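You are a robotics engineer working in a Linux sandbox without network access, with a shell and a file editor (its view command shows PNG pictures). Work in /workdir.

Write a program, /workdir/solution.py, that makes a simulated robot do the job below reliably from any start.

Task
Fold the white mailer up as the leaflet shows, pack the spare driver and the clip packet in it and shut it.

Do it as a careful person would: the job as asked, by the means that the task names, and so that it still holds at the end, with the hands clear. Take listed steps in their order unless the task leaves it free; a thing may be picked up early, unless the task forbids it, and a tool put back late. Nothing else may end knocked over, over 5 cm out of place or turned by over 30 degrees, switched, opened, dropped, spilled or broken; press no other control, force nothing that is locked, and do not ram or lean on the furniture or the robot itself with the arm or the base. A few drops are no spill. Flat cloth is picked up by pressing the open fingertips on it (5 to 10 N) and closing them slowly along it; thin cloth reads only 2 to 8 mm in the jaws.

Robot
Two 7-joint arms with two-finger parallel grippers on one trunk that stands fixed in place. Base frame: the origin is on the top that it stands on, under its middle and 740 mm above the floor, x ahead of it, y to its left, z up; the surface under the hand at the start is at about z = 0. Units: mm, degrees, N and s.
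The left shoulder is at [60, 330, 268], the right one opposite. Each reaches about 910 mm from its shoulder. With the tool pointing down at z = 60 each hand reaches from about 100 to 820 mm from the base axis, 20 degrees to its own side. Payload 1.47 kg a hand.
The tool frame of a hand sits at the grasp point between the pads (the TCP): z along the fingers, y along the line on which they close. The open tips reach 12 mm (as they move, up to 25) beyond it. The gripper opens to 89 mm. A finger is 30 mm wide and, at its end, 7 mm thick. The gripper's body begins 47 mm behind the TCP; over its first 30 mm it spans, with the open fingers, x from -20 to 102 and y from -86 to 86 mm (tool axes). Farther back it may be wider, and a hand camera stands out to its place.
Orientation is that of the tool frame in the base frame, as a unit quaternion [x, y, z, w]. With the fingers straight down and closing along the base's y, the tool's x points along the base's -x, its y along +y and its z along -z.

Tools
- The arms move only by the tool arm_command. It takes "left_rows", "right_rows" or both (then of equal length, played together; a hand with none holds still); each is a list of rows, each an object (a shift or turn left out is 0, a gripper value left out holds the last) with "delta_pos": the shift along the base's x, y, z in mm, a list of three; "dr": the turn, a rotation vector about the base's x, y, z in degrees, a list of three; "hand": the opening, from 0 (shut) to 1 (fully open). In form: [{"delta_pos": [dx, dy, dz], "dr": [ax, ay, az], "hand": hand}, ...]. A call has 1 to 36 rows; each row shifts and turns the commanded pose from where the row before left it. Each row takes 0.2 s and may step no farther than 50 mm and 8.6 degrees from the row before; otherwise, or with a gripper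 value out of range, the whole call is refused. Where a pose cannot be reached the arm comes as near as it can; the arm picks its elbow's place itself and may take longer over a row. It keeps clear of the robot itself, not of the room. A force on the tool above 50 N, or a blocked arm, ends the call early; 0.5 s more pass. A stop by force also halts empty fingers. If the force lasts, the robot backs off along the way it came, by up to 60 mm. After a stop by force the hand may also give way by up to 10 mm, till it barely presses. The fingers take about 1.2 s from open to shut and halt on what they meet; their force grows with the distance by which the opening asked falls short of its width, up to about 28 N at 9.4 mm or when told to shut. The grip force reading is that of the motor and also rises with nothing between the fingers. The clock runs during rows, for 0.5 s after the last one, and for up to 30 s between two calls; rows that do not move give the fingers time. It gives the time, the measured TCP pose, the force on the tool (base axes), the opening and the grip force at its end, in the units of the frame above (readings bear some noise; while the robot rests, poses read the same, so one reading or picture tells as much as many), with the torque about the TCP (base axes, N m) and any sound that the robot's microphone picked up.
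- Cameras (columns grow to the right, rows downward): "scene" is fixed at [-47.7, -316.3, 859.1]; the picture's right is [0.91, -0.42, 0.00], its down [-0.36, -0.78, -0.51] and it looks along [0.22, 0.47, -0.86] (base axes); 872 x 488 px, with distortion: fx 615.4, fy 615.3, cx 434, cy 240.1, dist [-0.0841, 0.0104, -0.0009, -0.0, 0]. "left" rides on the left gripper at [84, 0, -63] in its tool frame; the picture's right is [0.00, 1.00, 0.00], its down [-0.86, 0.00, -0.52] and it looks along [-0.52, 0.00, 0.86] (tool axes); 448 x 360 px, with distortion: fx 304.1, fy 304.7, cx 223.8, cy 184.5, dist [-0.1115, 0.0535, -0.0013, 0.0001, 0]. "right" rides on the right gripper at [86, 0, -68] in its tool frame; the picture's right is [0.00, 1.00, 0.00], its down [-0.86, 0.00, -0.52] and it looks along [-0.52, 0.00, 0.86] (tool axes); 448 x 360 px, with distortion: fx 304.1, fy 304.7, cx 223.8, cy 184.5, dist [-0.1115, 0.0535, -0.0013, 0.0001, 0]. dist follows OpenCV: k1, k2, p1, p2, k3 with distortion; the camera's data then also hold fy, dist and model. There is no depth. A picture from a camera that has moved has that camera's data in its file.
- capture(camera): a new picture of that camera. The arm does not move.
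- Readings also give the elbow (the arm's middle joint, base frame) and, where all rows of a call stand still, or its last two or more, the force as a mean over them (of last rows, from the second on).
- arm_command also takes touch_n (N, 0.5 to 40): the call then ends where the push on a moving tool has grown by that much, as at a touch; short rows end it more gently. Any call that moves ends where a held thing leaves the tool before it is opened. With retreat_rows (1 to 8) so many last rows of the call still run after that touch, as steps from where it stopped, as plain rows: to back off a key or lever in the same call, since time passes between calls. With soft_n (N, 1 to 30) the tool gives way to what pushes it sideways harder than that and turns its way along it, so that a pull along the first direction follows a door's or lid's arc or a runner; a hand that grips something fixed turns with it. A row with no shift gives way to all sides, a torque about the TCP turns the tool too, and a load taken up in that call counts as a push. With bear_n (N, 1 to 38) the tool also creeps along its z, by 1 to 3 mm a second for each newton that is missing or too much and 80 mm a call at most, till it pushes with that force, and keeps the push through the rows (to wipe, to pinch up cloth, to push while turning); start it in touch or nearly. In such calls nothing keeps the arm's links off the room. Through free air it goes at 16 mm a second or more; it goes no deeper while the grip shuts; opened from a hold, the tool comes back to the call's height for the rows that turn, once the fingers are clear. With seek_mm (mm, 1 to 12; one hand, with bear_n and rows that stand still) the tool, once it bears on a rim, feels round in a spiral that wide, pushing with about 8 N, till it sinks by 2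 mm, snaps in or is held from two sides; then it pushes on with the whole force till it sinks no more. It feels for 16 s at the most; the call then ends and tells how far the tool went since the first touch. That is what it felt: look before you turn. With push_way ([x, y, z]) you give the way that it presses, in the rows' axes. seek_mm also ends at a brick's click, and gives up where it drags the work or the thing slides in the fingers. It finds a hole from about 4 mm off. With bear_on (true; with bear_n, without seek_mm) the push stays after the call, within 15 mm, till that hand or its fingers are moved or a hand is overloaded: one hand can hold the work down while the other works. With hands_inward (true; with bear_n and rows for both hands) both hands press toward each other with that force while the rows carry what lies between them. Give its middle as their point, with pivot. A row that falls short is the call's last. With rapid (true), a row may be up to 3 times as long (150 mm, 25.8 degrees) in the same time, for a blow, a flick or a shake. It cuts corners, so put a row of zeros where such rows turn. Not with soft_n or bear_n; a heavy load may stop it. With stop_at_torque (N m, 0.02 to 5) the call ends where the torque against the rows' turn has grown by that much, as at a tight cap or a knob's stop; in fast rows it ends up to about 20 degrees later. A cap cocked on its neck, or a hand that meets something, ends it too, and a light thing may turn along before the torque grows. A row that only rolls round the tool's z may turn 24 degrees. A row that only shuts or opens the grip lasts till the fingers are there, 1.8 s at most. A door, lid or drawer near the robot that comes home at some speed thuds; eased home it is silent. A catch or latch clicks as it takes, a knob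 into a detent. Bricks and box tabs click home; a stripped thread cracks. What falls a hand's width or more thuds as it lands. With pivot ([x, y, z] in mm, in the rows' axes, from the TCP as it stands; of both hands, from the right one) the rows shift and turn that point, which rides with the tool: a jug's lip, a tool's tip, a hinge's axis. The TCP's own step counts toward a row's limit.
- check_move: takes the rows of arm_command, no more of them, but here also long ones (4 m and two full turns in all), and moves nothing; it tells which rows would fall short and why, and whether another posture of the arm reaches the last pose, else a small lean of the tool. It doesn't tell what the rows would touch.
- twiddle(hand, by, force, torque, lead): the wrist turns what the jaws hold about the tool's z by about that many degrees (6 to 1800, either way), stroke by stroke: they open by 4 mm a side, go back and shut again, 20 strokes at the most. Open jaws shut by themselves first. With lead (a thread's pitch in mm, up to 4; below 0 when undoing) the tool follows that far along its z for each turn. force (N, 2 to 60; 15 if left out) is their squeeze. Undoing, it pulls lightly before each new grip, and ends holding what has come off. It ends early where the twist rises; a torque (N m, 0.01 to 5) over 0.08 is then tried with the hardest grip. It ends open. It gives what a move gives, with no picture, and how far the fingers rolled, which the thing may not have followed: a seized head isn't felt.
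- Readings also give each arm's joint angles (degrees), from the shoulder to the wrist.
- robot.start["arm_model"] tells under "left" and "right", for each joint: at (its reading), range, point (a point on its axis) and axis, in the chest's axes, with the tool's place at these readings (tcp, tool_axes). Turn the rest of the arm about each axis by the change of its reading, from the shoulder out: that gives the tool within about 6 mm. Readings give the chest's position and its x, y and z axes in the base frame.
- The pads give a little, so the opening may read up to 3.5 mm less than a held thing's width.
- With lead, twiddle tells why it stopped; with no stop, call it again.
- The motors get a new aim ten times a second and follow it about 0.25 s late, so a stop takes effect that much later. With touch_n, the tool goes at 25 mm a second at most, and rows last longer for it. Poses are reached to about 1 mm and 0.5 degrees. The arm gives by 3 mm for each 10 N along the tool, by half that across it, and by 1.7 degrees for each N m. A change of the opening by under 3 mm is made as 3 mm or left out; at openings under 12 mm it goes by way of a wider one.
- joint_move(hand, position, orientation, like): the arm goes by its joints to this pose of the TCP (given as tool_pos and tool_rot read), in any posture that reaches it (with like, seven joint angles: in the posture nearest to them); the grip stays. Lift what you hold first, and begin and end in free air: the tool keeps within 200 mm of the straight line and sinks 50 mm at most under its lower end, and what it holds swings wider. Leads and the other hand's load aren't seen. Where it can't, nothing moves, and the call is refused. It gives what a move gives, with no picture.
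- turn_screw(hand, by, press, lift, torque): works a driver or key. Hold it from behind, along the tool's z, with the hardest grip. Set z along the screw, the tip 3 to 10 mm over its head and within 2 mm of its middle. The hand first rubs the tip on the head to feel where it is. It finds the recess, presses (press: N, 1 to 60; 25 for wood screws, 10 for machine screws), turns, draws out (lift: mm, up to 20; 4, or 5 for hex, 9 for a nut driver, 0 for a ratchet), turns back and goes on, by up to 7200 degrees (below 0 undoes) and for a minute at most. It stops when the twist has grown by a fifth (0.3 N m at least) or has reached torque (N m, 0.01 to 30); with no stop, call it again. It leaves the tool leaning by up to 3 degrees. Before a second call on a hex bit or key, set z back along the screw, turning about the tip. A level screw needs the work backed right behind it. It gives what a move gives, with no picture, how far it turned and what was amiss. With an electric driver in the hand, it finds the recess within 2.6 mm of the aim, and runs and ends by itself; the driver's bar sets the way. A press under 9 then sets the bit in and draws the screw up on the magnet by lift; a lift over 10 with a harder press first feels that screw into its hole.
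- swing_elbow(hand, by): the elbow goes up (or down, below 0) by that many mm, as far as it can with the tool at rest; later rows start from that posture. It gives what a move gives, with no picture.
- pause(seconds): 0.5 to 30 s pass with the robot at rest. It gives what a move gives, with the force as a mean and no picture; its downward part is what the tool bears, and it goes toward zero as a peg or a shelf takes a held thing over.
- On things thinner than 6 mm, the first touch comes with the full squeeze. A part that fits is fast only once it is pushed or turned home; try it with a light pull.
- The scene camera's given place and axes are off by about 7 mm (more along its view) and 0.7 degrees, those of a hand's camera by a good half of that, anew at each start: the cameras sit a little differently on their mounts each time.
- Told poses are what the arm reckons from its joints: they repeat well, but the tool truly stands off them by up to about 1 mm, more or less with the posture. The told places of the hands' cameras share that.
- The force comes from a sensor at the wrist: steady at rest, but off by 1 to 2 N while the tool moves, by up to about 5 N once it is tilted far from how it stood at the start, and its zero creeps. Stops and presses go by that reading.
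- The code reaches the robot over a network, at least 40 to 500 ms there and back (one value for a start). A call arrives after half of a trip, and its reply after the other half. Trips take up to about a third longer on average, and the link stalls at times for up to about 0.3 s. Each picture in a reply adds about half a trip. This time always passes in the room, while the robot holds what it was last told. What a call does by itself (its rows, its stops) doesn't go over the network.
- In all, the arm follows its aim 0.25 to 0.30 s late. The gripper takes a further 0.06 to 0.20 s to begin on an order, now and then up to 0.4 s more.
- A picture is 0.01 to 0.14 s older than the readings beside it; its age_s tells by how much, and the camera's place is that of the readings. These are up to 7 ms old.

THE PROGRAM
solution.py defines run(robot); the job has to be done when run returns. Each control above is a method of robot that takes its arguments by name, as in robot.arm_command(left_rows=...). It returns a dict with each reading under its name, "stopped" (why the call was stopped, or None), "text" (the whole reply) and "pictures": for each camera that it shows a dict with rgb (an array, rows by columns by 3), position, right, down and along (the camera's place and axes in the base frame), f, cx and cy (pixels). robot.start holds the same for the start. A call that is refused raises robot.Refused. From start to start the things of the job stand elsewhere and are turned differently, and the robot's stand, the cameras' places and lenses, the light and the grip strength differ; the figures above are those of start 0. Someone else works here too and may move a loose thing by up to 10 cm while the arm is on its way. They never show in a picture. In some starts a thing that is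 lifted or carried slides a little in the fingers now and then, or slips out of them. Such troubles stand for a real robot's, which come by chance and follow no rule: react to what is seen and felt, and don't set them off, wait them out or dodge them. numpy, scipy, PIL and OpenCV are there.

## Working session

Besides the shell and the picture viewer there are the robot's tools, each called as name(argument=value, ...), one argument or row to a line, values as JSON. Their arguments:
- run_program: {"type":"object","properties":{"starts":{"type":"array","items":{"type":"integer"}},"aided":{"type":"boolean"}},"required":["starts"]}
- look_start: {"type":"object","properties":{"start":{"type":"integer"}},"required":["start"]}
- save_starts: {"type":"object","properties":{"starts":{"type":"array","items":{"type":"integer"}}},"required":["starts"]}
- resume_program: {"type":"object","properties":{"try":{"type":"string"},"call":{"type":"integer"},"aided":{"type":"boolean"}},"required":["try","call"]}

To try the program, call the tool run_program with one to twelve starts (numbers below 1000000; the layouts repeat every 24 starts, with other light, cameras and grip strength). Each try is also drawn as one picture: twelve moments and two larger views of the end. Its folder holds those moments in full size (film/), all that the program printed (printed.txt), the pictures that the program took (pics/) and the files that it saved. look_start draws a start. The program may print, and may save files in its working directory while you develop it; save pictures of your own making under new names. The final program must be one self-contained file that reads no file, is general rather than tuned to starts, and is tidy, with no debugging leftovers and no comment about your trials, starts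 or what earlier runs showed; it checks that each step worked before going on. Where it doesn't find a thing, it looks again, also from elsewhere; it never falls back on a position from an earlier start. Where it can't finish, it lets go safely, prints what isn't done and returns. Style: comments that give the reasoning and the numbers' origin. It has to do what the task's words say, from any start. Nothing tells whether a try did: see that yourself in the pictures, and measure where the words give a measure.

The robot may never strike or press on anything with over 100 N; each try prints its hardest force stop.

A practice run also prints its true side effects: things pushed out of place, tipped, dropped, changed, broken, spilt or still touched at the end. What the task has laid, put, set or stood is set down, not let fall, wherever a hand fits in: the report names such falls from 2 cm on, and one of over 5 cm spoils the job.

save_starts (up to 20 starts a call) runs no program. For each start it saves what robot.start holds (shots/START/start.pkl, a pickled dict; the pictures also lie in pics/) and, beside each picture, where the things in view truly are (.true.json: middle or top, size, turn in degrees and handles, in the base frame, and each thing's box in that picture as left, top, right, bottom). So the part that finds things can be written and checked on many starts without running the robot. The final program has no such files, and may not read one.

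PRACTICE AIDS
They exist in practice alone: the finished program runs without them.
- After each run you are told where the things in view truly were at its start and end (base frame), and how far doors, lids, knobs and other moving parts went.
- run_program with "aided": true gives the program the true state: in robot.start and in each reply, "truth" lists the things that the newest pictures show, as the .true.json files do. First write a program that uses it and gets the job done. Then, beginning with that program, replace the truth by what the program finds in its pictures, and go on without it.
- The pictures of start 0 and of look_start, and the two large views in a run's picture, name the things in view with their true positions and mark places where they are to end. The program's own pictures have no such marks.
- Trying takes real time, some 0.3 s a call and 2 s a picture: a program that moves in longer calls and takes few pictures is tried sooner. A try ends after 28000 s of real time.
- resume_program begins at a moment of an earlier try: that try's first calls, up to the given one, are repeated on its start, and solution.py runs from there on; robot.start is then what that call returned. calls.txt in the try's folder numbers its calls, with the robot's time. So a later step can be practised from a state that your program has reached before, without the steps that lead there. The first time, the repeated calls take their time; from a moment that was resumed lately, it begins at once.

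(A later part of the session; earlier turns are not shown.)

View /workdir/pics/survey0.png

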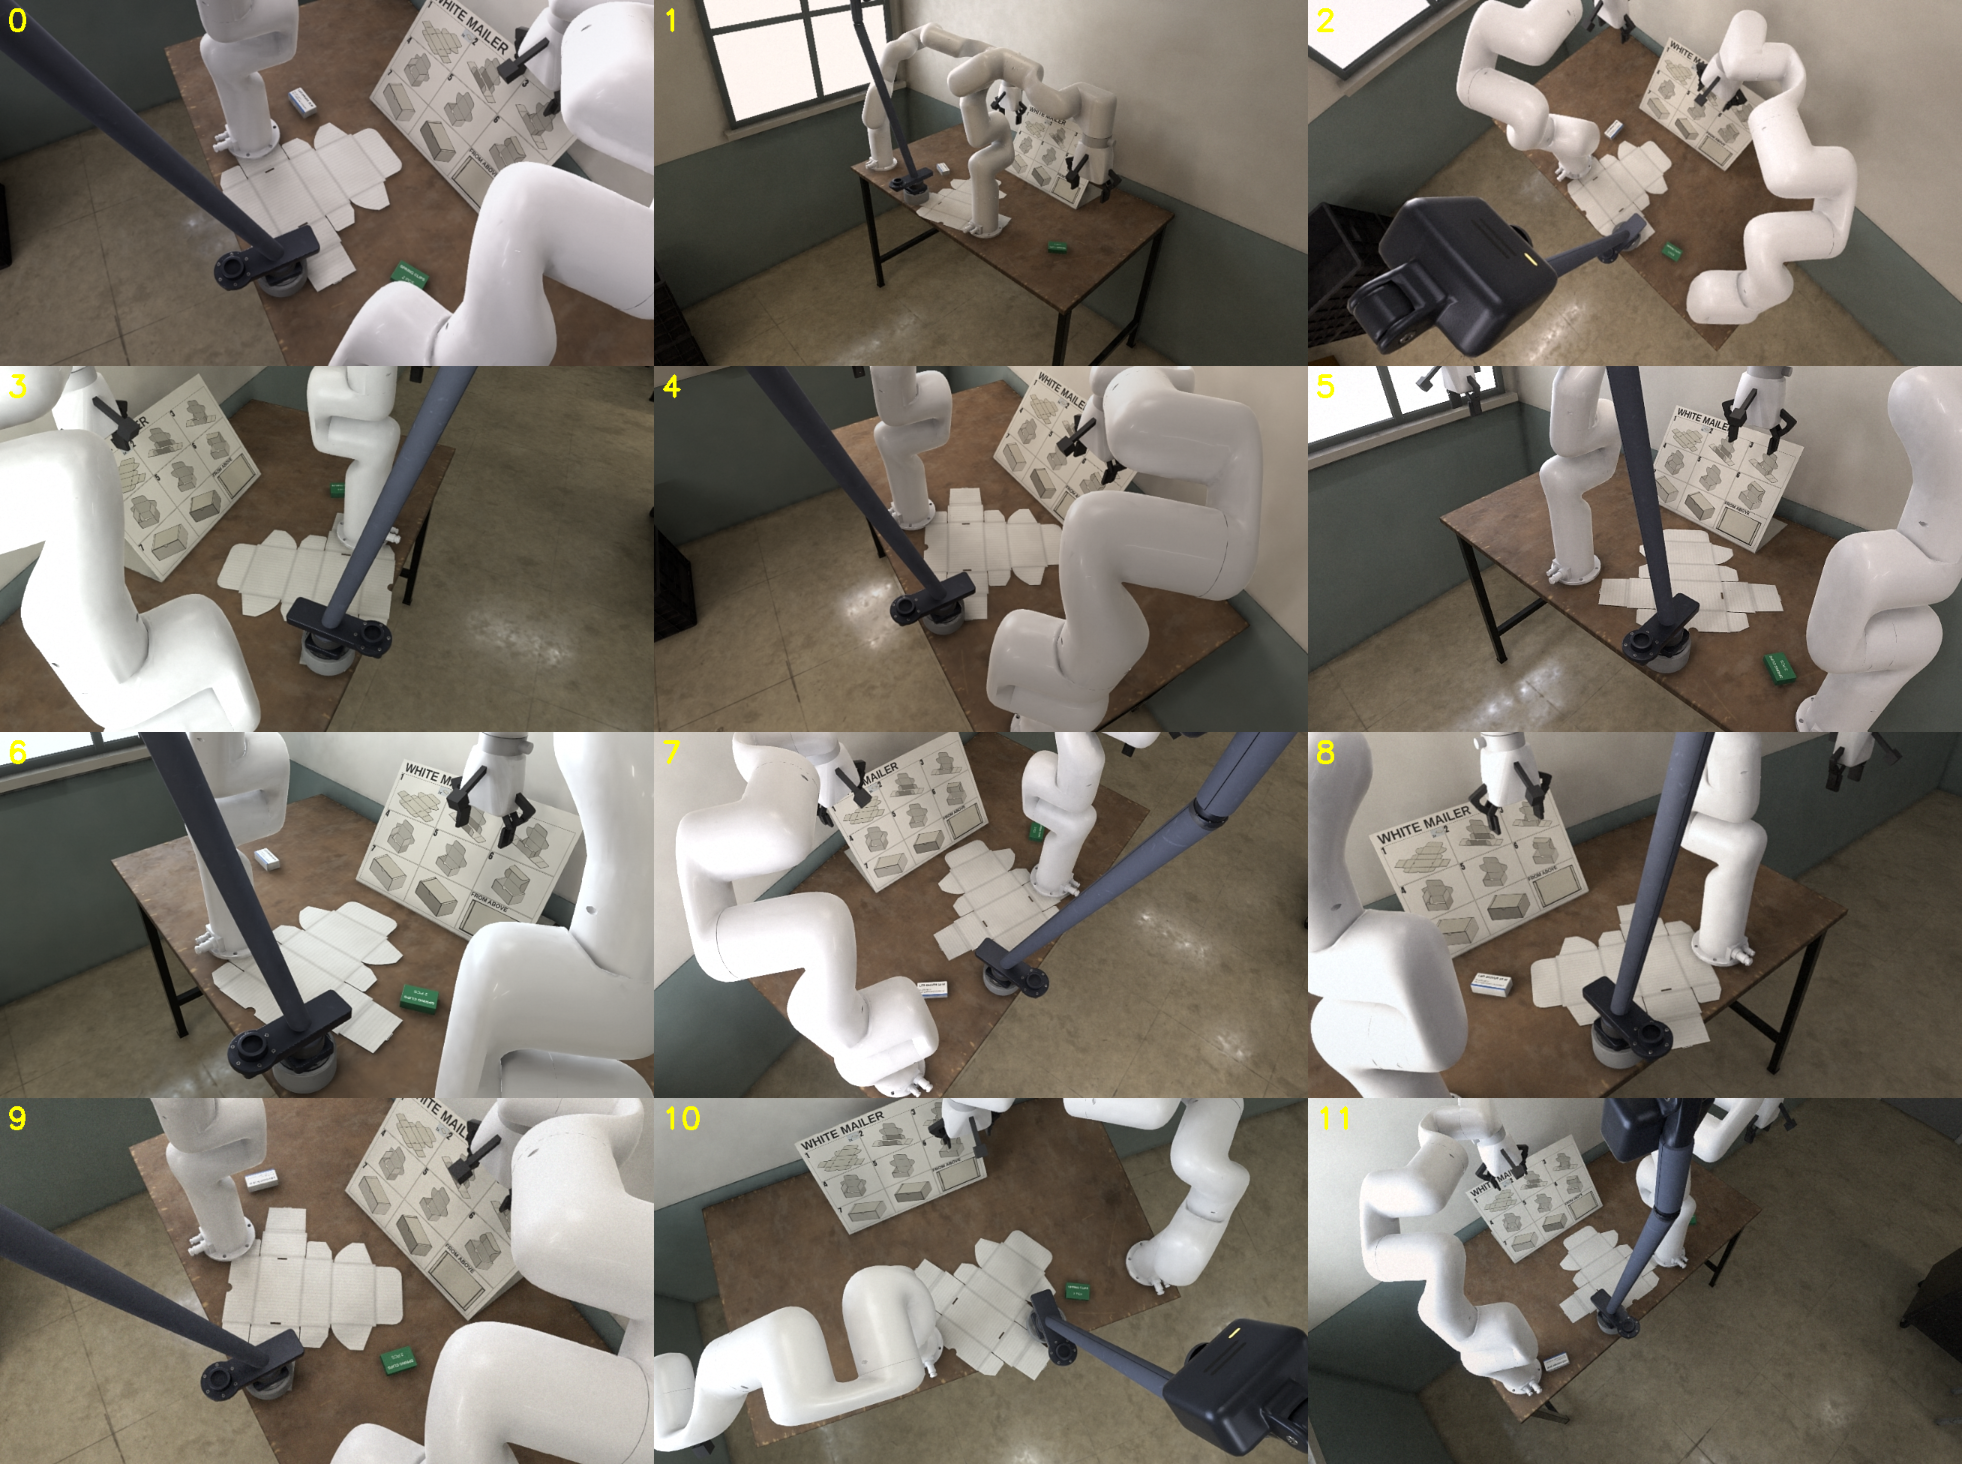

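View /workdir/pics/survey1.png

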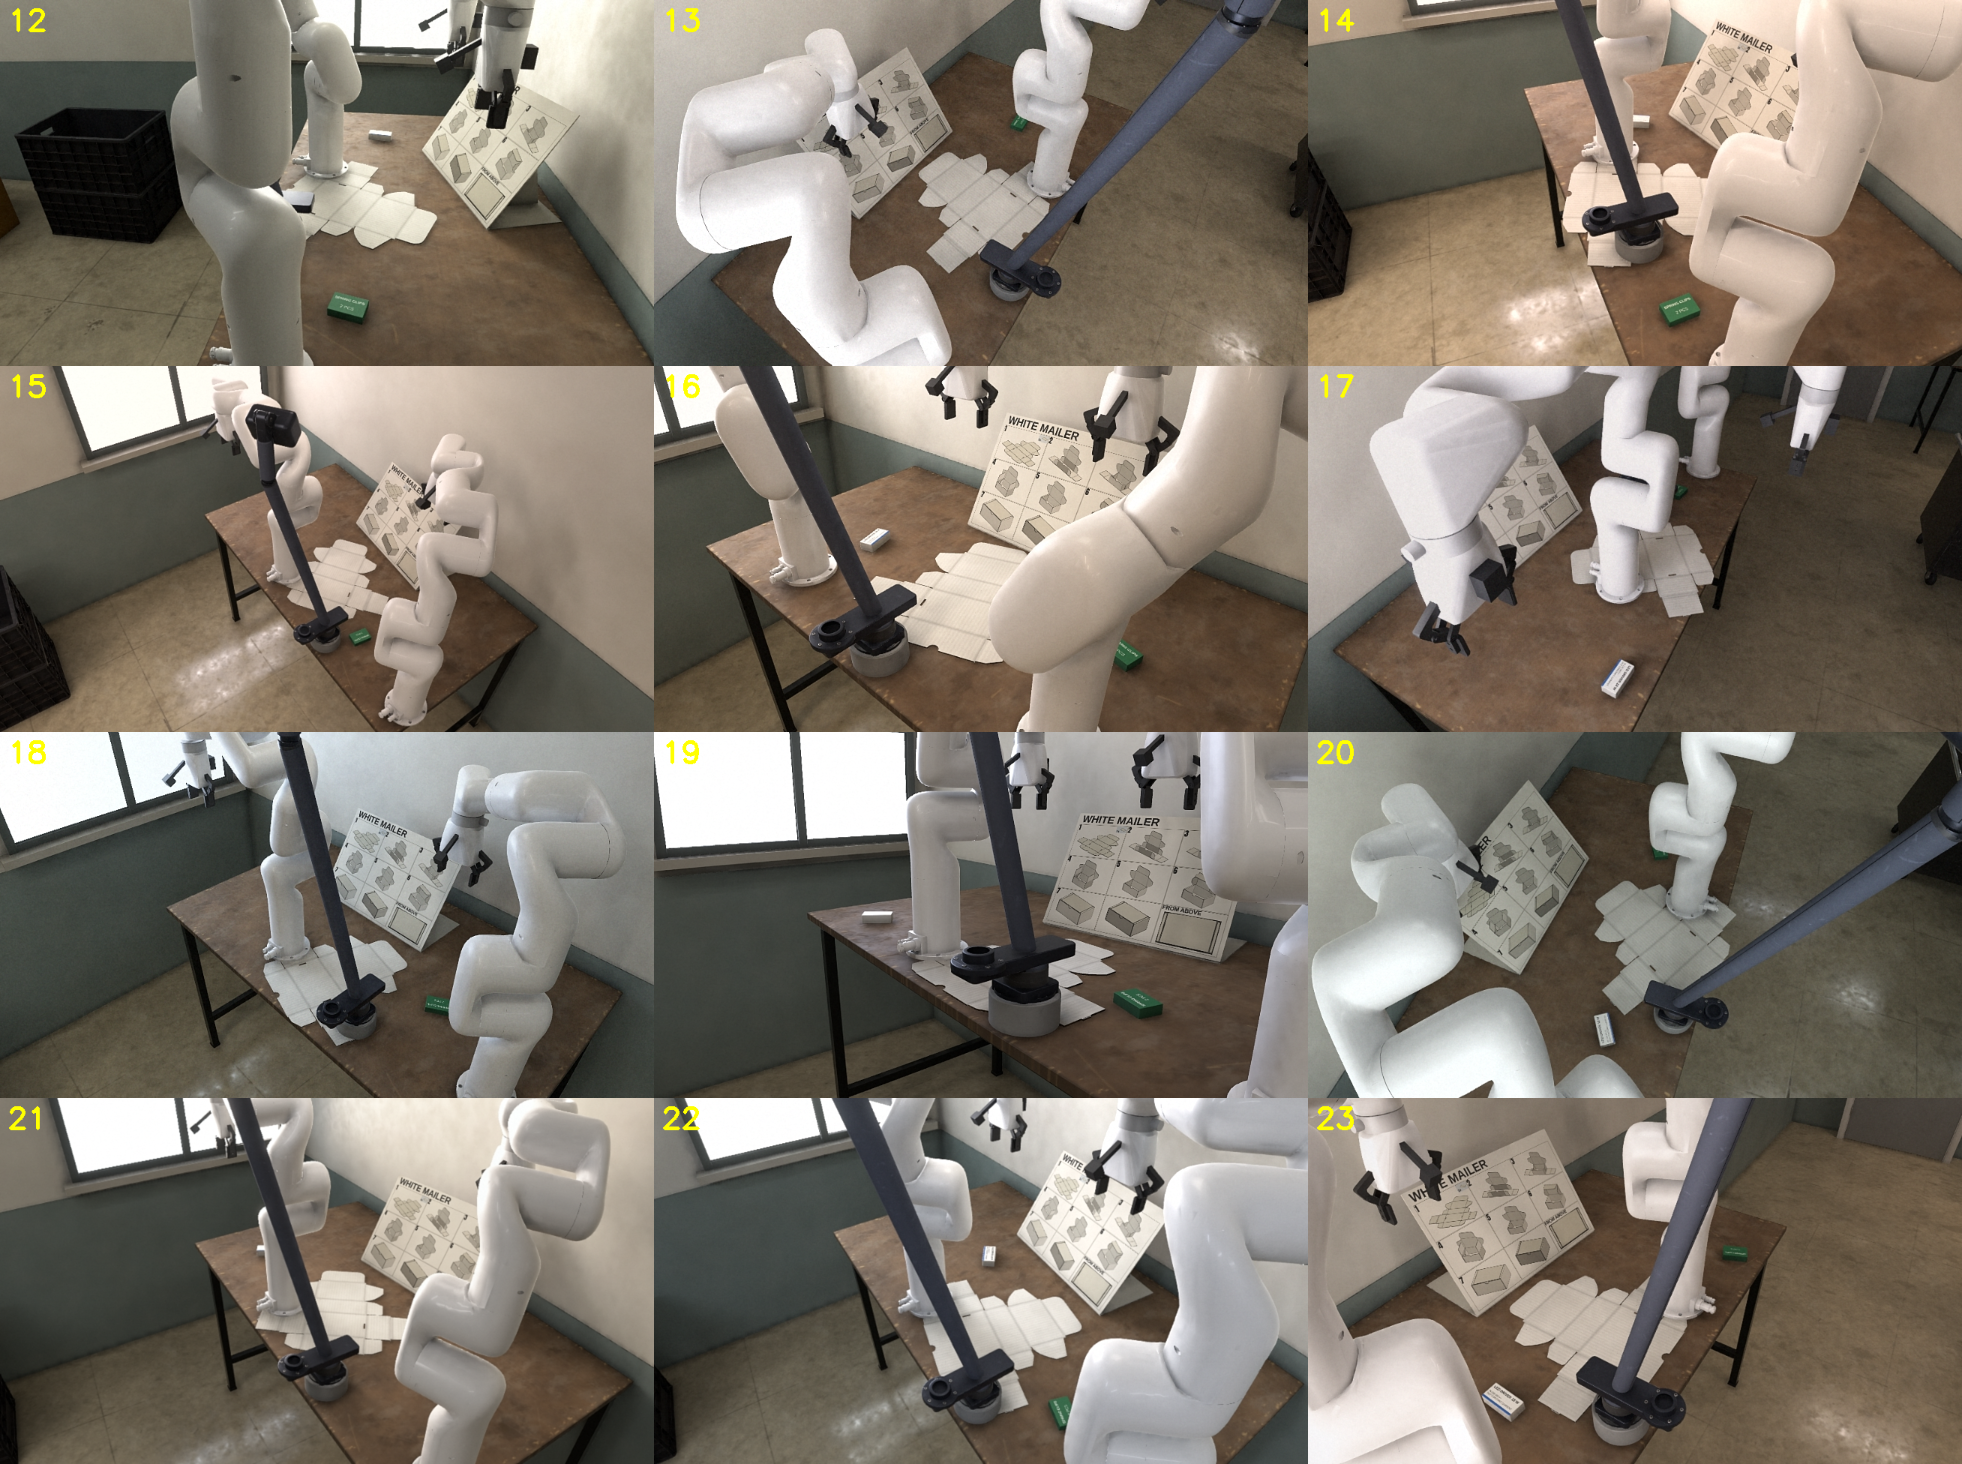

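```bash
cd /workdir; cat > parts.py <<'E'
import pickle,json,numpy as np,cv2,collections
acc=collections.defaultdict(list)
for s in range(28):
    th={}
    for c in ['scene','left','right']:
        for t in json.load(open(f'shots/{s}/pics/000_{c}.true.json'))['things']: th[t['name']]=t
    m=th['white mailer']; c=np.array(m['centre']); a=np.radians(m['yaw'])
    R=np.array([[np.cos(a),-np.sin(a),0],[np.sin(a),np.cos(a),0],[0,0,1]])
    for n,t in th.items():
        if n.startswith('white mailer '):
            for k in ['centre','pivot','top']:
                if k in t: acc[n,k].append(R.T@(np.array(t[k])-c))
            if 'handles' in t: acc[n,'handle'].append(R.T@(np.array(t['handles'][0])-c))
            if 'axis' in t: acc[n,'axis'].append(R.T@np.array(t['axis'])); acc[n,'shut_open'].append(t['shut_open']); acc[n,'now'].append([t['now']])
for k in sorted(acc): print(k,len(acc[k]),np.round(np.mean(acc[k],0),1),np.round(np.std(acc[k],0),1))
ims=[]
for s,(x0,y0,x1,y1) in {19:(510,90,810,320),6:(460,30,800,290),23:(90,30,400,280),16:(410,50,690,260)}.items():
    im=cv2.imread(f'shots/{s}/pics/000_scene.png')[y0:y1,x0:x1]
    ims.append(cv2.resize(im,(960,740),interpolation=cv2.INTER_CUBIC))
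cv2.imwrite('pics/leaf.png',np.vstack([np.hstack(ims[:2]),np.hstack(ims[2:])]))
E
python3 parts.py; python3 -c "import mujoco" ; python3 -c "import scipy,cv2,numpy;print(scipy.__version__,cv2.__version__,numpy.__version__)"; python3 -c "import matplotlib"; which gcc g++ cc
```

```text
('white mailer back wall', 'axis') 18 [1. 0. 0.] [0. 0. 0.]
('white mailer back wall', 'centre') 18 [ 0.  80.7  0. ] [0.6 0.4 0. ]
('white mailer back wall', 'now') 18 [0.] [0.]
('white mailer back wall', 'pivot') 18 [-0.1 49.1  0. ] [0.5 0.3 0. ]
('white mailer back wall', 'shut_open') 18 [90.  0.] [0. 0.]
('white mailer front wall', 'axis') 1 [-1.  0.  0.] [0. 0. 0.]
('white mailer front wall', 'centre') 1 [  0.6 -80.6   0. ] [0. 0. 0.]
('white mailer front wall', 'now') 1 [0.] [0.]
('white mailer front wall', 'pivot') 1 [  0.5 -49.2   0. ] [0. 0. 0.]
('white mailer front wall', 'shut_open') 1 [90.  0.] [0. 0.]
('white mailer inside', 'top') 25 [0.2 4.  1. ] [0.4 0.2 0. ]
('white mailer left back ear', 'axis') 17 [-0.  1.  0.] [0. 0. 0.]
('white mailer left back ear', 'centre') 17 [-101.4   79.     0. ] [0.5 0.7 0. ]
('white mailer left back ear', 'handle') 17 [-117.    75.1    0. ] [0.5 0.7 0. ]
('white mailer left back ear', 'now') 17 [0.] [0.]
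('white mailer left back ear', 'pivot') 17 [-80.   81.2   0. ] [0.5 0.6 0. ]
('white mailer left back ear', 'shut_open') 17 [90.  0.] [0. 0.]
('white mailer left front ear', 'axis') 2 [-0.  1.  0.] [0. 0. 0.]
('white mailer left front ear', 'centre') 2 [-100.8  -79.4    0. ] [0.2 0.2 0. ]
('white mailer left front ear', 'handle') 2 [-116.1  -75.8    0. ] [0.5 0.9 0. ]
('white mailer left front ear', 'now') 2 [0.] [0.]
('white mailer left front ear', 'pivot') 2 [-79.3 -81.7   0. ] [0.7 0.5 0. ]
('white mailer left front ear', 'shut_open') 2 [90.  0.] [0. 0.]
('white mailer left inner wall', 'axis') 9 [-0.  1.  0.] [0. 0. 0.]
('white mailer left inner wall', 'centre') 9 [-183.7   -0.5    0. ] [0.4 1.  0. ]
('white mailer left inner wall', 'handle') 9 [-207.1   -0.6    0. ] [0.5 1.1 0. ]
('white mailer left inner wall', 'now') 9 [0.] [0.]
('white mailer left inner wall', 'pivot') 9 [-153.3   -0.5    0. ] [0.5 0.9 0. ]
('white mailer left inner wall', 'shut_open') 9 [90.  0.] [0. 0.]
('white mailer left lid wing', 'axis') 22 [-0.  1.  0.] [0. 0. 0.]
('white mailer left lid wing', 'centre') 22 [-95.2 158.9   0. ] [0.7 0.6 0. ]
('white mailer left lid wing', 'handle') 22 [-118.3  167.9    0. ] [0.8 0.6 0. ]
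('white mailer left lid wing', 'now') 22 [0.] [0.]
('white mailer left lid wing', 'pivot') 22 [-72.2 157.6   0. ] [0.8 0.5 0. ]
('white mailer left lid wing', 'shut_open') 22 [90.  0.] [0. 0.]
('white mailer left outer wall', 'axis') 6 [-0.  1.  0.] [0. 0. 0.]
('white mailer left outer wall', 'centre') 6 [-114.8   -0.4    0. ] [0.3 0.8 0. ]
('white mailer left outer wall', 'now') 6 [0.] [0.]
('white mailer left outer wall', 'pivot') 6 [-83.1  -0.6   0. ] [0.6 0.5 0. ]
('white mailer left outer wall', 'shut_open') 6 [90.  0.] [0. 0.]
('white mailer left wall top', 'axis') 6 [-0.  1.  0.] [0. 0. 0.]
('white mailer left wall top', 'centre') 6 [-149.8   -0.3    0. ] [0.6 0.8 0. ]
('white mailer left wall top', 'now') 6 [0.] [0.]
('white mailer left wall top', 'pivot') 6 [-146.4   -0.2    0. ] [0.6 1.  0. ]
('white mailer left wall top', 'shut_open') 6 [90.  0.] [0. 0.]
('white mailer lid', 'axis') 26 [1. 0. 0.] [0. 0. 0.]
('white mailer lid', 'centre') 26 [ -0.2 159.5   0. ] [0.8 0.4 0. ]
('white mailer lid', 'now') 26 [0.] [0.]
('white mailer lid', 'pivot') 26 [ -0.2 111.9   0. ] [0.6 0.4 0. ]
('white mailer lid', 'shut_open') 26 [90.  0.] [0. 0.]
('white mailer right back ear', 'axis') 14 [ 0. -1.  0.] [0. 0. 0.]
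('white mailer right back ear', 'centre') 14 [101.3  79.2   0. ] [0.5 0.6 0. ]
('white mailer right back ear', 'handle') 14 [116.8  75.6   0. ] [0.4 0.5 0. ]
('white mailer right back ear', 'now') 14 [0.] [0.]
('white mailer right back ear', 'pivot') 14 [79.9 81.4  0. ] [0.3 0.3 0. ]
('white mailer right back ear', 'shut_open') 14 [90.  0.] [0. 0.]
('white mailer right front ear', 'axis') 4 [ 0. -1.  0.] [0. 0. 0.]
('white mailer right front ear', 'centre') 4 [101.8 -78.9   0. ] [0.1 0.5 0. ]
('white mailer right front ear', 'handle') 4 [117.2 -75.4   0. ] [0.5 0.6 0. ]
('white mailer right front ear', 'now') 4 [0.] [0.]
('white mailer right front ear', 'pivot') 4 [ 80.3 -81.    0. ] [0.5 0.5 0. ]
('white mailer right front ear', 'shut_open') 4 [90.  0.] [0. 0.]
('white mailer right inner wall', 'axis') 6 [ 0. -1.  0.] [0. 0. 0.]
('white mailer right inner wall', 'centre') 6 [183.9   0.4   0. ] [0.2 0.4 0. ]
('white mailer right inner wall', 'handle') 6 [207.2   0.3   0. ] [0.5 0.8 0. ]
('white mailer right inner wall', 'now') 6 [0.] [0.]
('white mailer right inner wall', 'pivot') 6 [153.    0.3   0. ] [0.3 0.4 0. ]
('white mailer right inner wall', 'shut_open') 6 [90.  0.] [0. 0.]
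('white mailer right lid wing', 'axis') 22 [ 0. -1.  0.] [0. 0. 0.]
('white mailer right lid wing', 'centre') 22 [ 94.7 159.4   0. ] [0.7 0.4 0. ]
('white mailer right lid wing', 'handle') 22 [117.7 168.3   0. ] [0.7 0.5 0. ]
('white mailer right lid wing', 'now') 22 [0.] [0.]
('white mailer right lid wing', 'pivot') 22 [ 71.7 158.    0. ] [0.7 0.5 0. ]
('white mailer right lid wing', 'shut_open') 22 [90.  0.] [0. 0.]
('white mailer right outer wall', 'axis') 6 [-0. -1.  0.] [0. 0. 0.]
('white mailer right outer wall', 'centre') 6 [1.152e+02 1.000e-01 0.000e+00] [0.3 0.5 0. ]
('white mailer right outer wall', 'now') 6 [0.] [0.]
('white mailer right outer wall', 'pivot') 6 [83.5  0.4  0. ] [0.2 0.4 0. ]
('white mailer right outer wall', 'shut_open') 6 [90.  0.] [0. 0.]
('white mailer right wall top', 'axis') 6 [-0. -1.  0.] [0. 0. 0.]
('white mailer right wall top', 'centre') 6 [150.1   0.5   0. ] [0.4 0.6 0. ]
('white mailer right wall top', 'now') 6 [0.] [0.]
('white mailer right wall top', 'pivot') 6 [146.8   0.3   0. ] [0.3 0.5 0. ]
('white mailer right wall top', 'shut_open') 6 [90.  0.] [0. 0.]
('white mailer tuck flap', 'axis') 26 [1. 0. 0.] [0. 0. 0.]
('white mailer tuck flap', 'centre') 26 [ -0.3 234.6   0. ] [1.  0.4 0. ]
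('white mailer tuck flap', 'handle') 26 [ -0.4 254.9   0. ] [1.  0.4 0. ]
('white mailer tuck flap', 'now') 26 [0.] [0.]
('white mailer tuck flap', 'pivot') 26 [ -0.4 206.7   0. ] [0.8 0.3 0. ]
('white mailer tuck flap', 'shut_open') 26 [90.  0.] [0. 0.]
1.16.1 4.12.0 2.3.5Traceback (most recent call last):
  File "<string>", line 1, in <module>
    import matplotlib
ModuleNotFoundError: No module named 'matplotlib'
which: no gcc in (/usr/local/sbin:/usr/local/bin:/usr/sbin:/usr/bin:/sbin:/bin)
which: no g++ in (/usr/local/sbin:/usr/local/bin:/usr/sbin:/usr/bin:/sbin:/bin)
which: no cc in (/usr/local/sbin:/usr/local/bin:/usr/sbin:/usr/bin:/sbin:/bin)
```

View /workdir/pics/leaf.png

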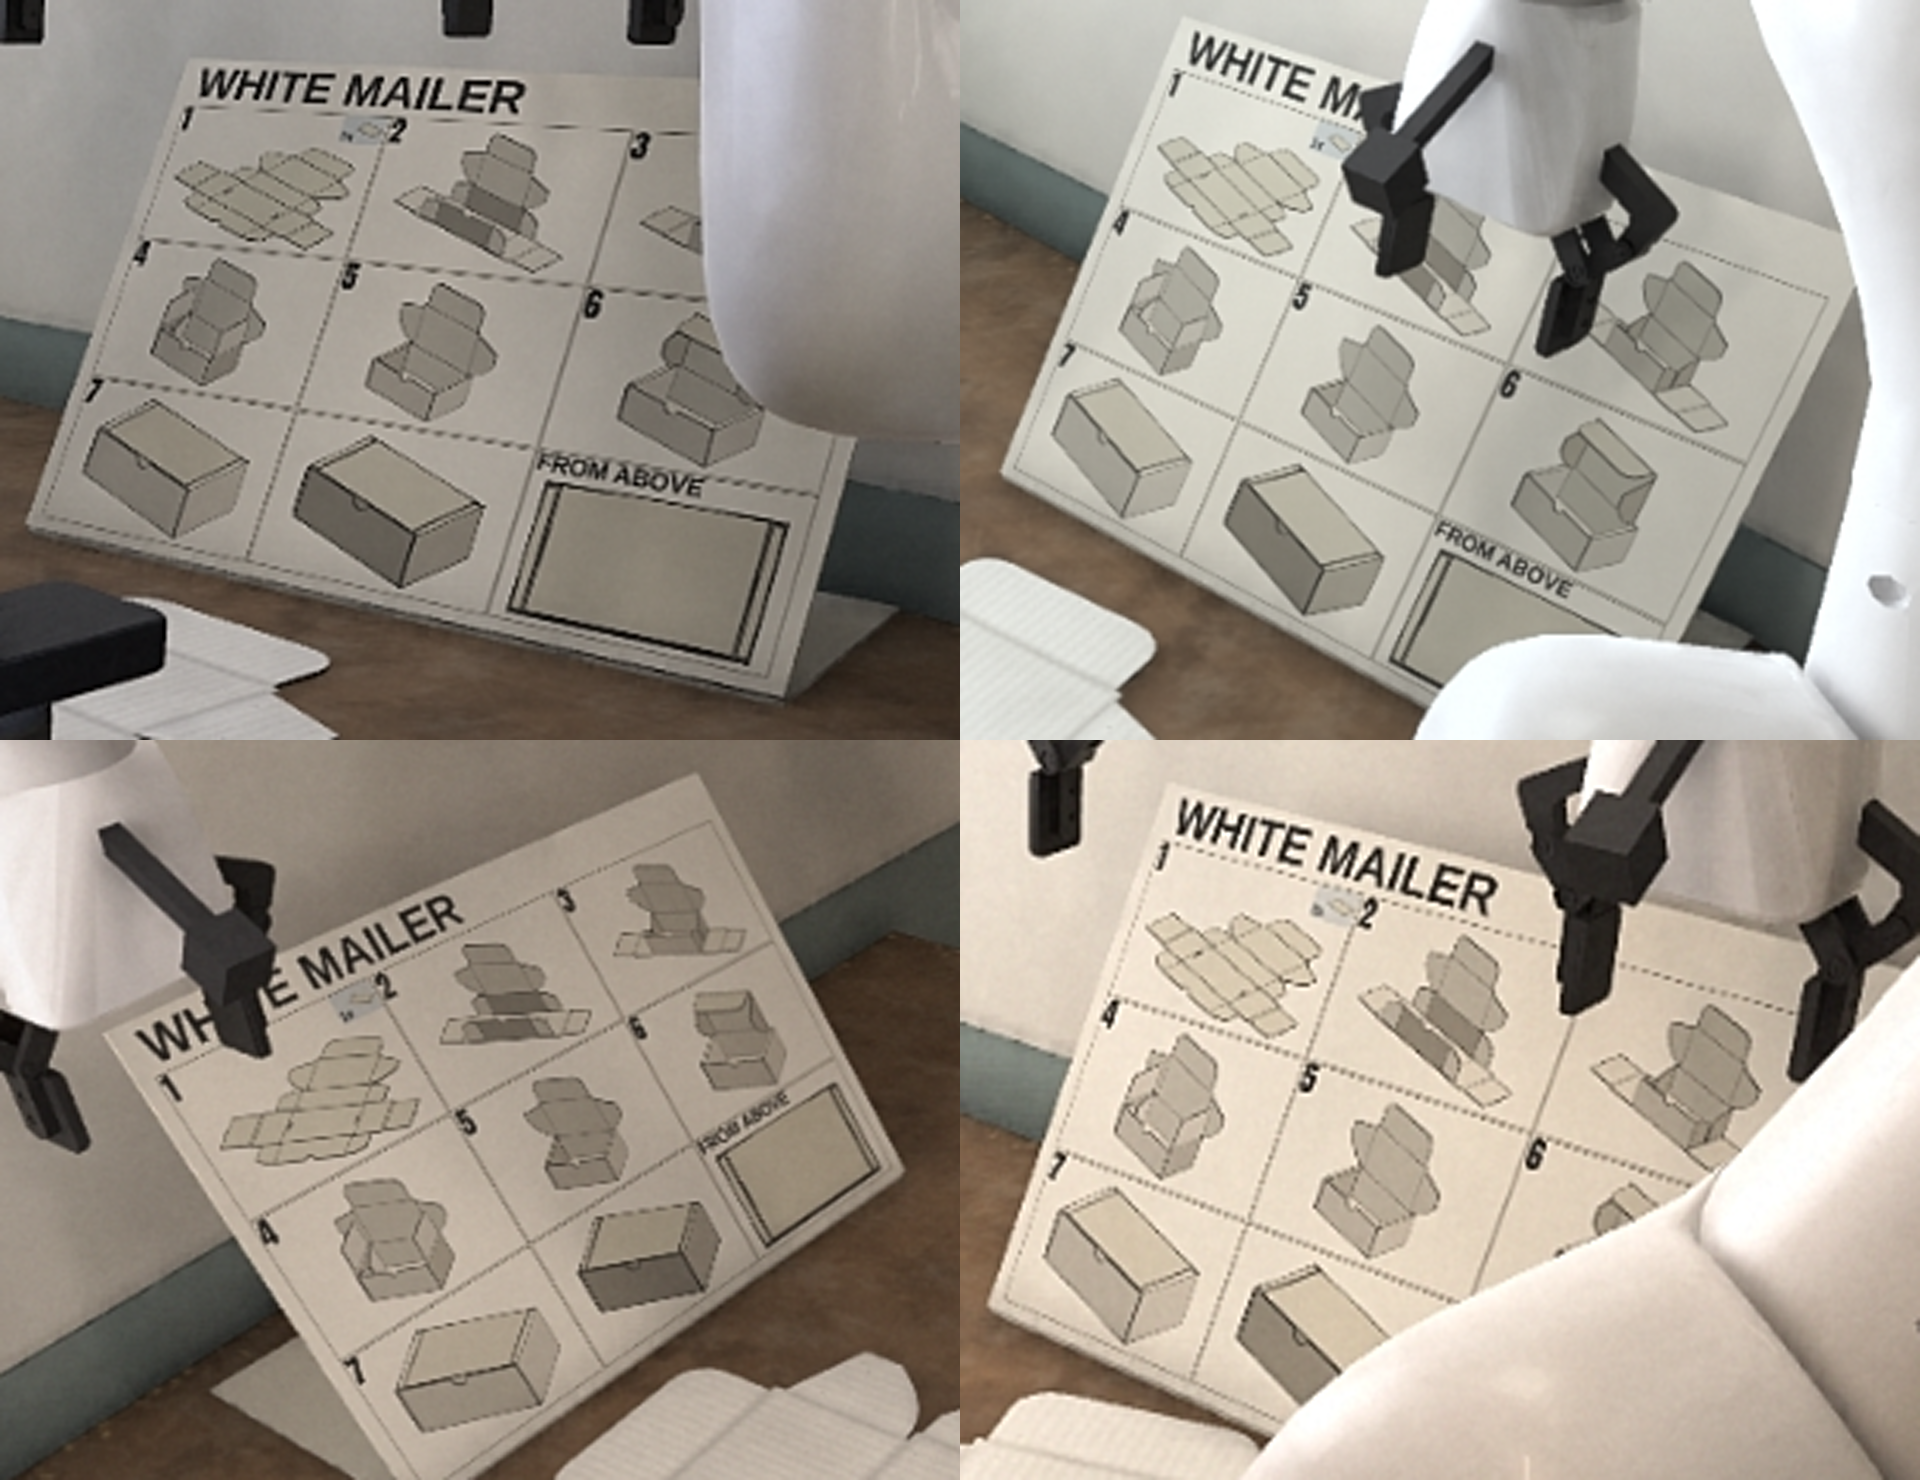

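```bash
cd /workdir; python3 -c "import mujoco; print(mujoco.__version__)"; python3 -m pip list 2>/dev/null | head -40
cat > solution.py <<'E'
import numpy as np, time, os, sys, json
from scipy.spatial.transform import Rotation as Ro
def run(robot):
    print(os.getcwd(), [a for a in dir(robot) if not a.startswith('_')])
    print(robot.start.keys())
    t=time.time()
    r=robot.arm_command(right_rows=[{"delta_pos":[0,0,20]}]*3)
    print(time.time()-t, r.keys(), r['pictures'].keys()); print(r['text']); print(r.get('truth'))
    t=time.time()
    r=robot.arm_command(right_rows=[{"delta_pos":[-25,8,0]}]*10)
    print(time.time()-t); t=time.time()
    r=robot.capture(camera='right')
    print(time.time()-t, r.keys()); print(r['text']);print([x['name'] for x in r['truth']])
    t=time.time()
    r=robot.check_move(right_rows=[{"delta_pos":[-25,4,-20]}]*14)
    print(time.time()-t, r)
    r=robot.arm_command(right_rows=[{"delta_pos":[-10,4,-5]}]*8)
    r=robot.capture(camera='right')
    print(r['text']);print([x['name'] for x in r['truth']])
    r=robot.arm_command(right_rows=[{"hand":0}])
    print(r['text'])
    r=robot.capture(camera='right')
    r=robot.capture(camera='scene')
E
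```

```text
3.10.0
```

run_program(
  starts=[0],
  aided=true,
)

```text
start 0: the program ran to its end; ended at 13 s after 9 calls; force stops 0; side effects: none; picture: runs/004_start0/film.png
truly, at the start (base frame, mm): white mailer middle [70.0, 152.0, 2.0], turned -85.0 degrees; spare driver middle [203.0, 370.0, 11.0], turned -82.0 degrees; white mailer inside top [74.0, 152.0, 3.0], turned -85.0 degrees; clip packet middle [217.0, -117.0, 9.0], turned -59.0 degrees; leaflet middle [486.0, 128.0, 133.0], turned -81.0 degrees; white mailer tuck flap middle [304.0, 173.0, 2.0], turned to -0.0 degrees (shut 90.0, open 0.0); white mailer right lid wing middle [237.0, 72.0, 2.0], turned to 0.0 degrees (shut 90.0, open 0.0); white mailer lid middle [229.0, 167.0, 2.0], turned to -0.0 degrees (shut 90.0, open 0.0); white mailer right back ear middle [158.0, 58.0, 2.0], turned to 0.0 degrees (shut 90.0, open 0.0)
truly, at the end (base frame, mm): white mailer middle [70.0, 152.0, 2.0], turned -85.0 degrees; spare driver middle [203.0, 370.0, 11.0], turned -82.0 degrees; white mailer inside top [74.0, 152.0, 3.0], turned -85.0 degrees; clip packet middle [217.0, -117.0, 9.0], turned -59.0 degrees; white mailer back wall middle [150.0, 159.0, 2.0], turned to -0.0 degrees (shut 90.0, open 0.0); white mailer lid middle [229.0, 167.0, 2.0], turned to -0.0 degrees (shut 90.0, open 0.0); white mailer right back ear middle [158.0, 58.0, 2.0], turned to 0.0 degrees (shut 90.0, open 0.0); white mailer right lid wing middle [237.0, 72.0, 2.0], turned to 0.0 degrees (shut 90.0, open 0.0); white mailer tuck flap middle [304.0, 173.0, 2.0], turned to -0.0 degrees (shut 90.0, open 0.0); white mailer left lid wing middle [220.0, 261.0, 2.0], turned to 0.0 degrees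 (shut 90.0, open 0.0); white mailer left back ear middle [139.0, 260.0, 2.0], turned to 0.0 degrees (shut 90.0, open 0.0); white mailer right outer wall middle [80.0, 38.0, 2.0], turned to -0.0 degrees (shut 90.0, open 0.0); white mailer right wall top middle [84.0, 3.0, 2.0], turned to -0.0 degrees (shut 90.0, open 0.0); white mailer left outer wall middle [60.0, 267.0, 2.0], turned to -0.0 degrees (shut 90.0, open 0.0); white mailer front wall middle [-10.0, 145.0, 2.0], turned to 0.0 degrees (shut 90.0, open 0.0); white mailer right inner wall middle [87.0, -31.0, 2.0], turned to -0.0 degrees (shut 90.0, open 0.0)
truly, parts that move: white mailer tuck flap turns from 90 (shut) to 0 (open) degrees: -0 at the start, -0 to -0 on the way, -0 at the end; white mailer right lid wing turns from 90 (shut) to 0 (open) degrees: 0 at the start, 0 to 0 on the way, 0 at the end; white mailer lid turns from 90 (shut) to 0 (open) degrees: -0 at the start, -0 to -0 on the way, -0 at the end; white mailer right back ear turns from 90 (shut) to 0 (open) degrees: 0 at the start, 0 to 0 on the way, 0 at the end; white mailer back wall turns from 90 (shut) to 0 (open) degrees: -0 at the start, -0 to -0 on the way, -0 at the end; white mailer left lid wing turns from 90 (shut) to 0 (open) degrees: 0 at the start, 0 to 0 on the way, 0 at the end; white mailer right outer wall turns from 90 (shut) to 0 (open) degrees: -0 at the start, -0 to -0 on the way, -0 at the end; white mailer left back ear turns from 90 (shut) to 0 (open) degrees: 0 at the start, 0 to 0 on the way, 0 at the end
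'shut_open': [90.0, 0.0]}, {'name': 'white mailer left lid wing', 'centre': [220.0, 261.0, 2.0], 'handles': [[227.0, 285.0, 2.0]], 'moves': 'turns', 'axis': [1.0, 0.09, 0.0], 'pivot': [221.0, 238.0, 2.0], 'now': 0.0, 'shut_open': [90.0, 0.0]}, {'name': 'white mailer right outer wall', 'centre': [80.0, 38.0, 2.0], 'moves': 'turns', 'axis': [-1.0, -0.09, 0.0], 'pivot': [78.0, 69.0, 2.0], 'now': -0.0, 'shut_open': [90.0, 0.0]}, {'name': 'white mailer left back ear', 'centre': [139.0, 260.0, 2.0], 'handles': [[134.0, 275.0, 2.0]], 'moves': 'turns', 'axis': [1.0, 0.09, 0.0], 'pivot': [144.0, 239.0, 2.0], 'now': 0.0, 'shut_open': [90.0, 0.0]}, {'name': 'white mailer right wall top', 'centre': [84.0, 3.0, 2.0], 'moves': 'turns', 'axis': [-1.0, -0.09, 0.0], 'pivot': [83.0, 6.0, 2.0], 'now': -0.0, 'shut_open': [90.0, 0.0]}, {'name': 'white mailer right inner wall', 'centre': [87.0, -31.0, 2.0], 'handles': [[89.0, -54.0, 2.0]], 'moves': 'turns', 'axis': [-1.0, -0.09, 0.0], 'pivot': [84.0, 0.0, 2.0], 'now': -0.0, 'shut_open': [90.0, 0.0]}, {'name': 'white mailer left outer wall', 'centre': [60.0, 267.0, 2.0], 'moves': 'turns', 'axis': [1.0, 0.09, 0.0], 'pivot': [62.0, 235.0, 2.0], 'now': -0.0, 'shut_open': [90.0, 0.0]}], 'pictures': {}}
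taken
['white mailer', 'spare driver', 'white mailer inside', 'clip packet', 'white mailer back wall', 'white mailer lid', 'white mailer right back ear', 'white mailer right lid wing', 'white mailer tuck flap', 'white mailer left lid wing', 'white mailer left back ear', 'white mailer right outer wall', 'white mailer right wall top', 'white mailer left outer wall', 'white mailer front wall', 'white mailer right inner wall']
time: 11.5
left_tool_pos: [67.9, 730.2, 289.3]
left_tool_rot: [0.0, 1.0, -0.001, -0.001]
left_contact_force: [0.1, 0.1, 0.1]
left_mean force: [0.14, 0.03, 0.07]
left_torque: [-0.01, 0.02, 0.0]
left_grip_width: 88.8
left_grip_force: 0.1
left_joint angles: [-88.5, -15.0, -0.3, 122.4, -0.2, 72.8, 91.2]
left_elbow: [59.1, 305.2, 565.3]
right_tool_pos: [182.4, 138.4, 280.8]
right_tool_rot: [0.0, 1.0, 0.001, 0.0]
right_contact_force: [0.0, -0.1, 0.0]
right_mean force: [0.13, -0.08, -0.05]
right_torque: [0.01, -0.01, 0.0]
right_grip_width: 0.0
right_grip_force: 21.1
right_joint angles: [39.5, 1.3, 36.3, 107.0, -0.8, 71.9, -104.0]
right_elbow: [78.1, -275.0, 560.0]
right joints allow a turn about the tool's z of: [40.0, -70.0]
chest position: [0.0, 0.0, 268.0]
chest axes: [[1.0, 0.0, 0.0], [0.0, 1.0, 0.0], [0.0, 0.0, 1.0]]
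```

```bash
cd /workdir; ls -R runs/004_start0; cut -c1-420 runs/004_start0/printed.txt | head -50; cat runs/004_start0/calls.txt | cut -c1-200
```

```text
runs/004_start0:
calls.txt
film
film.png
pics
printed.txt
solution.py

runs/004_start0/film:
00_0s.png
01_0s.png
02_6s.png
03_6s.png
04_6s.png
05_11s.png
06_11s.png
07_13s.png
08_13s.png
09_13s.png
10_13s.png
11_13s.png

runs/004_start0/pics:
000_left.json
000_left.png
000_right.json
000_right.png
000_scene.json
000_scene.png
003_right.json
003_right.png
007_right.json
007_right.png
010_right.json
010_right.png
011_scene.json
011_scene.png
/workdir/runs/004_start0 ['Refused', 'start']
dict_keys(['stopped', 'text', 'time', 'left_tool_pos', 'left_tool_rot', 'left_contact_force', 'left_torque', 'left_grip_width', 'left_grip_force', 'left_joint angles', 'left_elbow', 'right_tool_pos', 'right_tool_rot', 'right_contact_force', 'right_torque', 'right_grip_width', 'right_grip_force', 'right_joint angles', 'right_elbow', 'chest position', 'chest axes', 'truth', 'pictures', 'arm_model'])
0.8905653953552246 dict_keys(['stopped', 'text', 'time', 'left_tool_pos', 'left_tool_rot', 'left_contact_force', 'left_torque', 'left_grip_width', 'left_grip_force', 'left_joint angles', 'left_elbow', 'right_tool_pos', 'right_tool_rot', 'right_contact_force', 'right_torque', 'right_grip_width', 'right_grip_force', 'right_joint angles', 'right_elbow', "right joints allow a turn about the tool's z of", 'chest position'
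time: 1.5
left_tool_pos: [67.9, 730.1, 289.3]
left_tool_rot: [0.0, 1.0, -0.001, -0.001]
left_contact_force: [0.1, 0.0, 0.0]
left_torque: [0.0, 0.02, 0.0]
left_grip_width: 88.8
left_grip_force: 0.0
left_joint angles: [-88.5, -15.0, -0.3, 122.4, -0.2, 72.7, 91.2]
left_elbow: [59.1, 305.2, 565.3]
right_tool_pos: [512.0, 26.0, 320.3]
right_tool_rot: [0.0, 1.0, 0.001, 0.0]
right_contact_force: [0.1, 0.0, -0.3]
right_torque: [-0.01, 0.02, 0.01]
right_grip_width: 88.8
right_grip_force: 0.1
right_joint angles: [23.3, 21.2, 19.6, 75.4, -6.9, 84.5, -137.6]
right_elbow: [192.9, -253.8, 523.0]
right joints allow a turn about the tool's z of: [320.0, -40.0]
chest position: [0.0, 0.0, 268.0]
chest axes: [[1.0, 0.0, 0.0], [0.0, 1.0, 0.0], [0.0, 0.0, 1.0]]
[{'name': 'white mailer', 'centre': [70.0, 152.0, 2.0], 'size': [166.0, 98.0, 3.0], 'yaw': -85.0, 'tilt': 0, 'foot_top_z': [0.0, 3.0]}, {'name': 'spare driver', 'centre': [203.0, 370.0, 11.0], 'size': [74.0, 36.0, 22.0], 'yaw': -82.0, 'tilt': 0, 'foot_top_z': [0.0, 22.0]}, {'name': 'white mailer inside', 'top': [74.0, 152.0, 3.0], 'size': [122.0, 71.0], 'yaw': -85.0}, {'name': 'clip packet', 'centre': [217.0, -117.0,
1.798487901687622
2.054706335067749 dict_keys(['stopped', 'text', 'taken', 'truth', 'pictures'])
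taken
['white mailer', 'spare driver', 'white mailer inside', 'clip packet', 'white mailer right lid wing', 'leaflet', 'white mailer lid', 'white mailer tuck flap', 'white mailer right back ear', 'white mailer back wall', 'white mailer left lid wing', 'white mailer right outer wall', 'white mailer left back ear', 'white mailer right wall top', 'white mailer right inner wall', 'white mailer left outer wall']
0.49724793434143066 {'stopped': None, 'text': 'every row is in reach', 'every row is in reach': '', 'truth': [{'name': 'white mailer', 'centre': [70.0, 152.0, 2.0], 'size': [166.0, 98.0, 3.0], 'yaw': -85.0, 'tilt': 0, 'foot_top_z': [0.0, 3.0]}, {'name': 'spare driver', 'centre': [203.0, 370.0, 11.0], 'size': [74.0, 36.0, 22.0], 'yaw': -82.0, 'tilt': 0, 'foot_top_z': [0.0, 22.0]}, {'name': 'white mailer inside', 'top'
taken
['white mailer', 'spare driver', 'white mailer inside', 'clip packet', 'white mailer back wall', 'white mailer lid', 'white mailer right back ear', 'white mailer right lid wing', 'white mailer tuck flap', 'white mailer left lid wing', 'white mailer left back ear', 'white mailer right outer wall', 'white mailer right wall top', 'white mailer left outer wall', 'white mailer front wall', 'white mailer right inner wall']
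time: 11.5
left_tool_pos: [67.9, 730.2, 289.3]
left_tool_rot: [0.0, 1.0, -0.001, -0.001]
left_contact_force: [0.1, 0.1, 0.1]
left_mean force: [0.14, 0.03, 0.07]
left_torque: [-0.01, 0.02, 0.0]
left_grip_width: 88.8
left_grip_force: 0.1
left_joint angles: [-88.5, -15.0, -0.3, 122.4, -0.2, 72.8, 91.2]
left_elbow: [59.1, 305.2, 565.3]
right_tool_pos: [182.4, 138.4, 280.8]
right_tool_rot: [0.0, 1.0, 0.001, 0.0]
right_contact_force: [0.0, -0.1, 0.0]
right_mean force: [0.13, -0.08, -0.05]
right_torque: [0.01, -0.01, 0.0]
right_grip_width: 0.0
right_grip_force: 21.1
right_joint angles: [39.5, 1.3, 36.3, 107.0, -0.8, 71.9, -104.0]
right_elbow: [78.1, -275.0, 560.0]
1 1.5 s arm_command
2 4.5 s arm_command
3 5.0 s capture
4 5.8 s check_move
5 8.4 s arm_command
6 8.9 s capture
7 11.5 s arm_command
8 11.9 s capture
9 12.6 s capture
```

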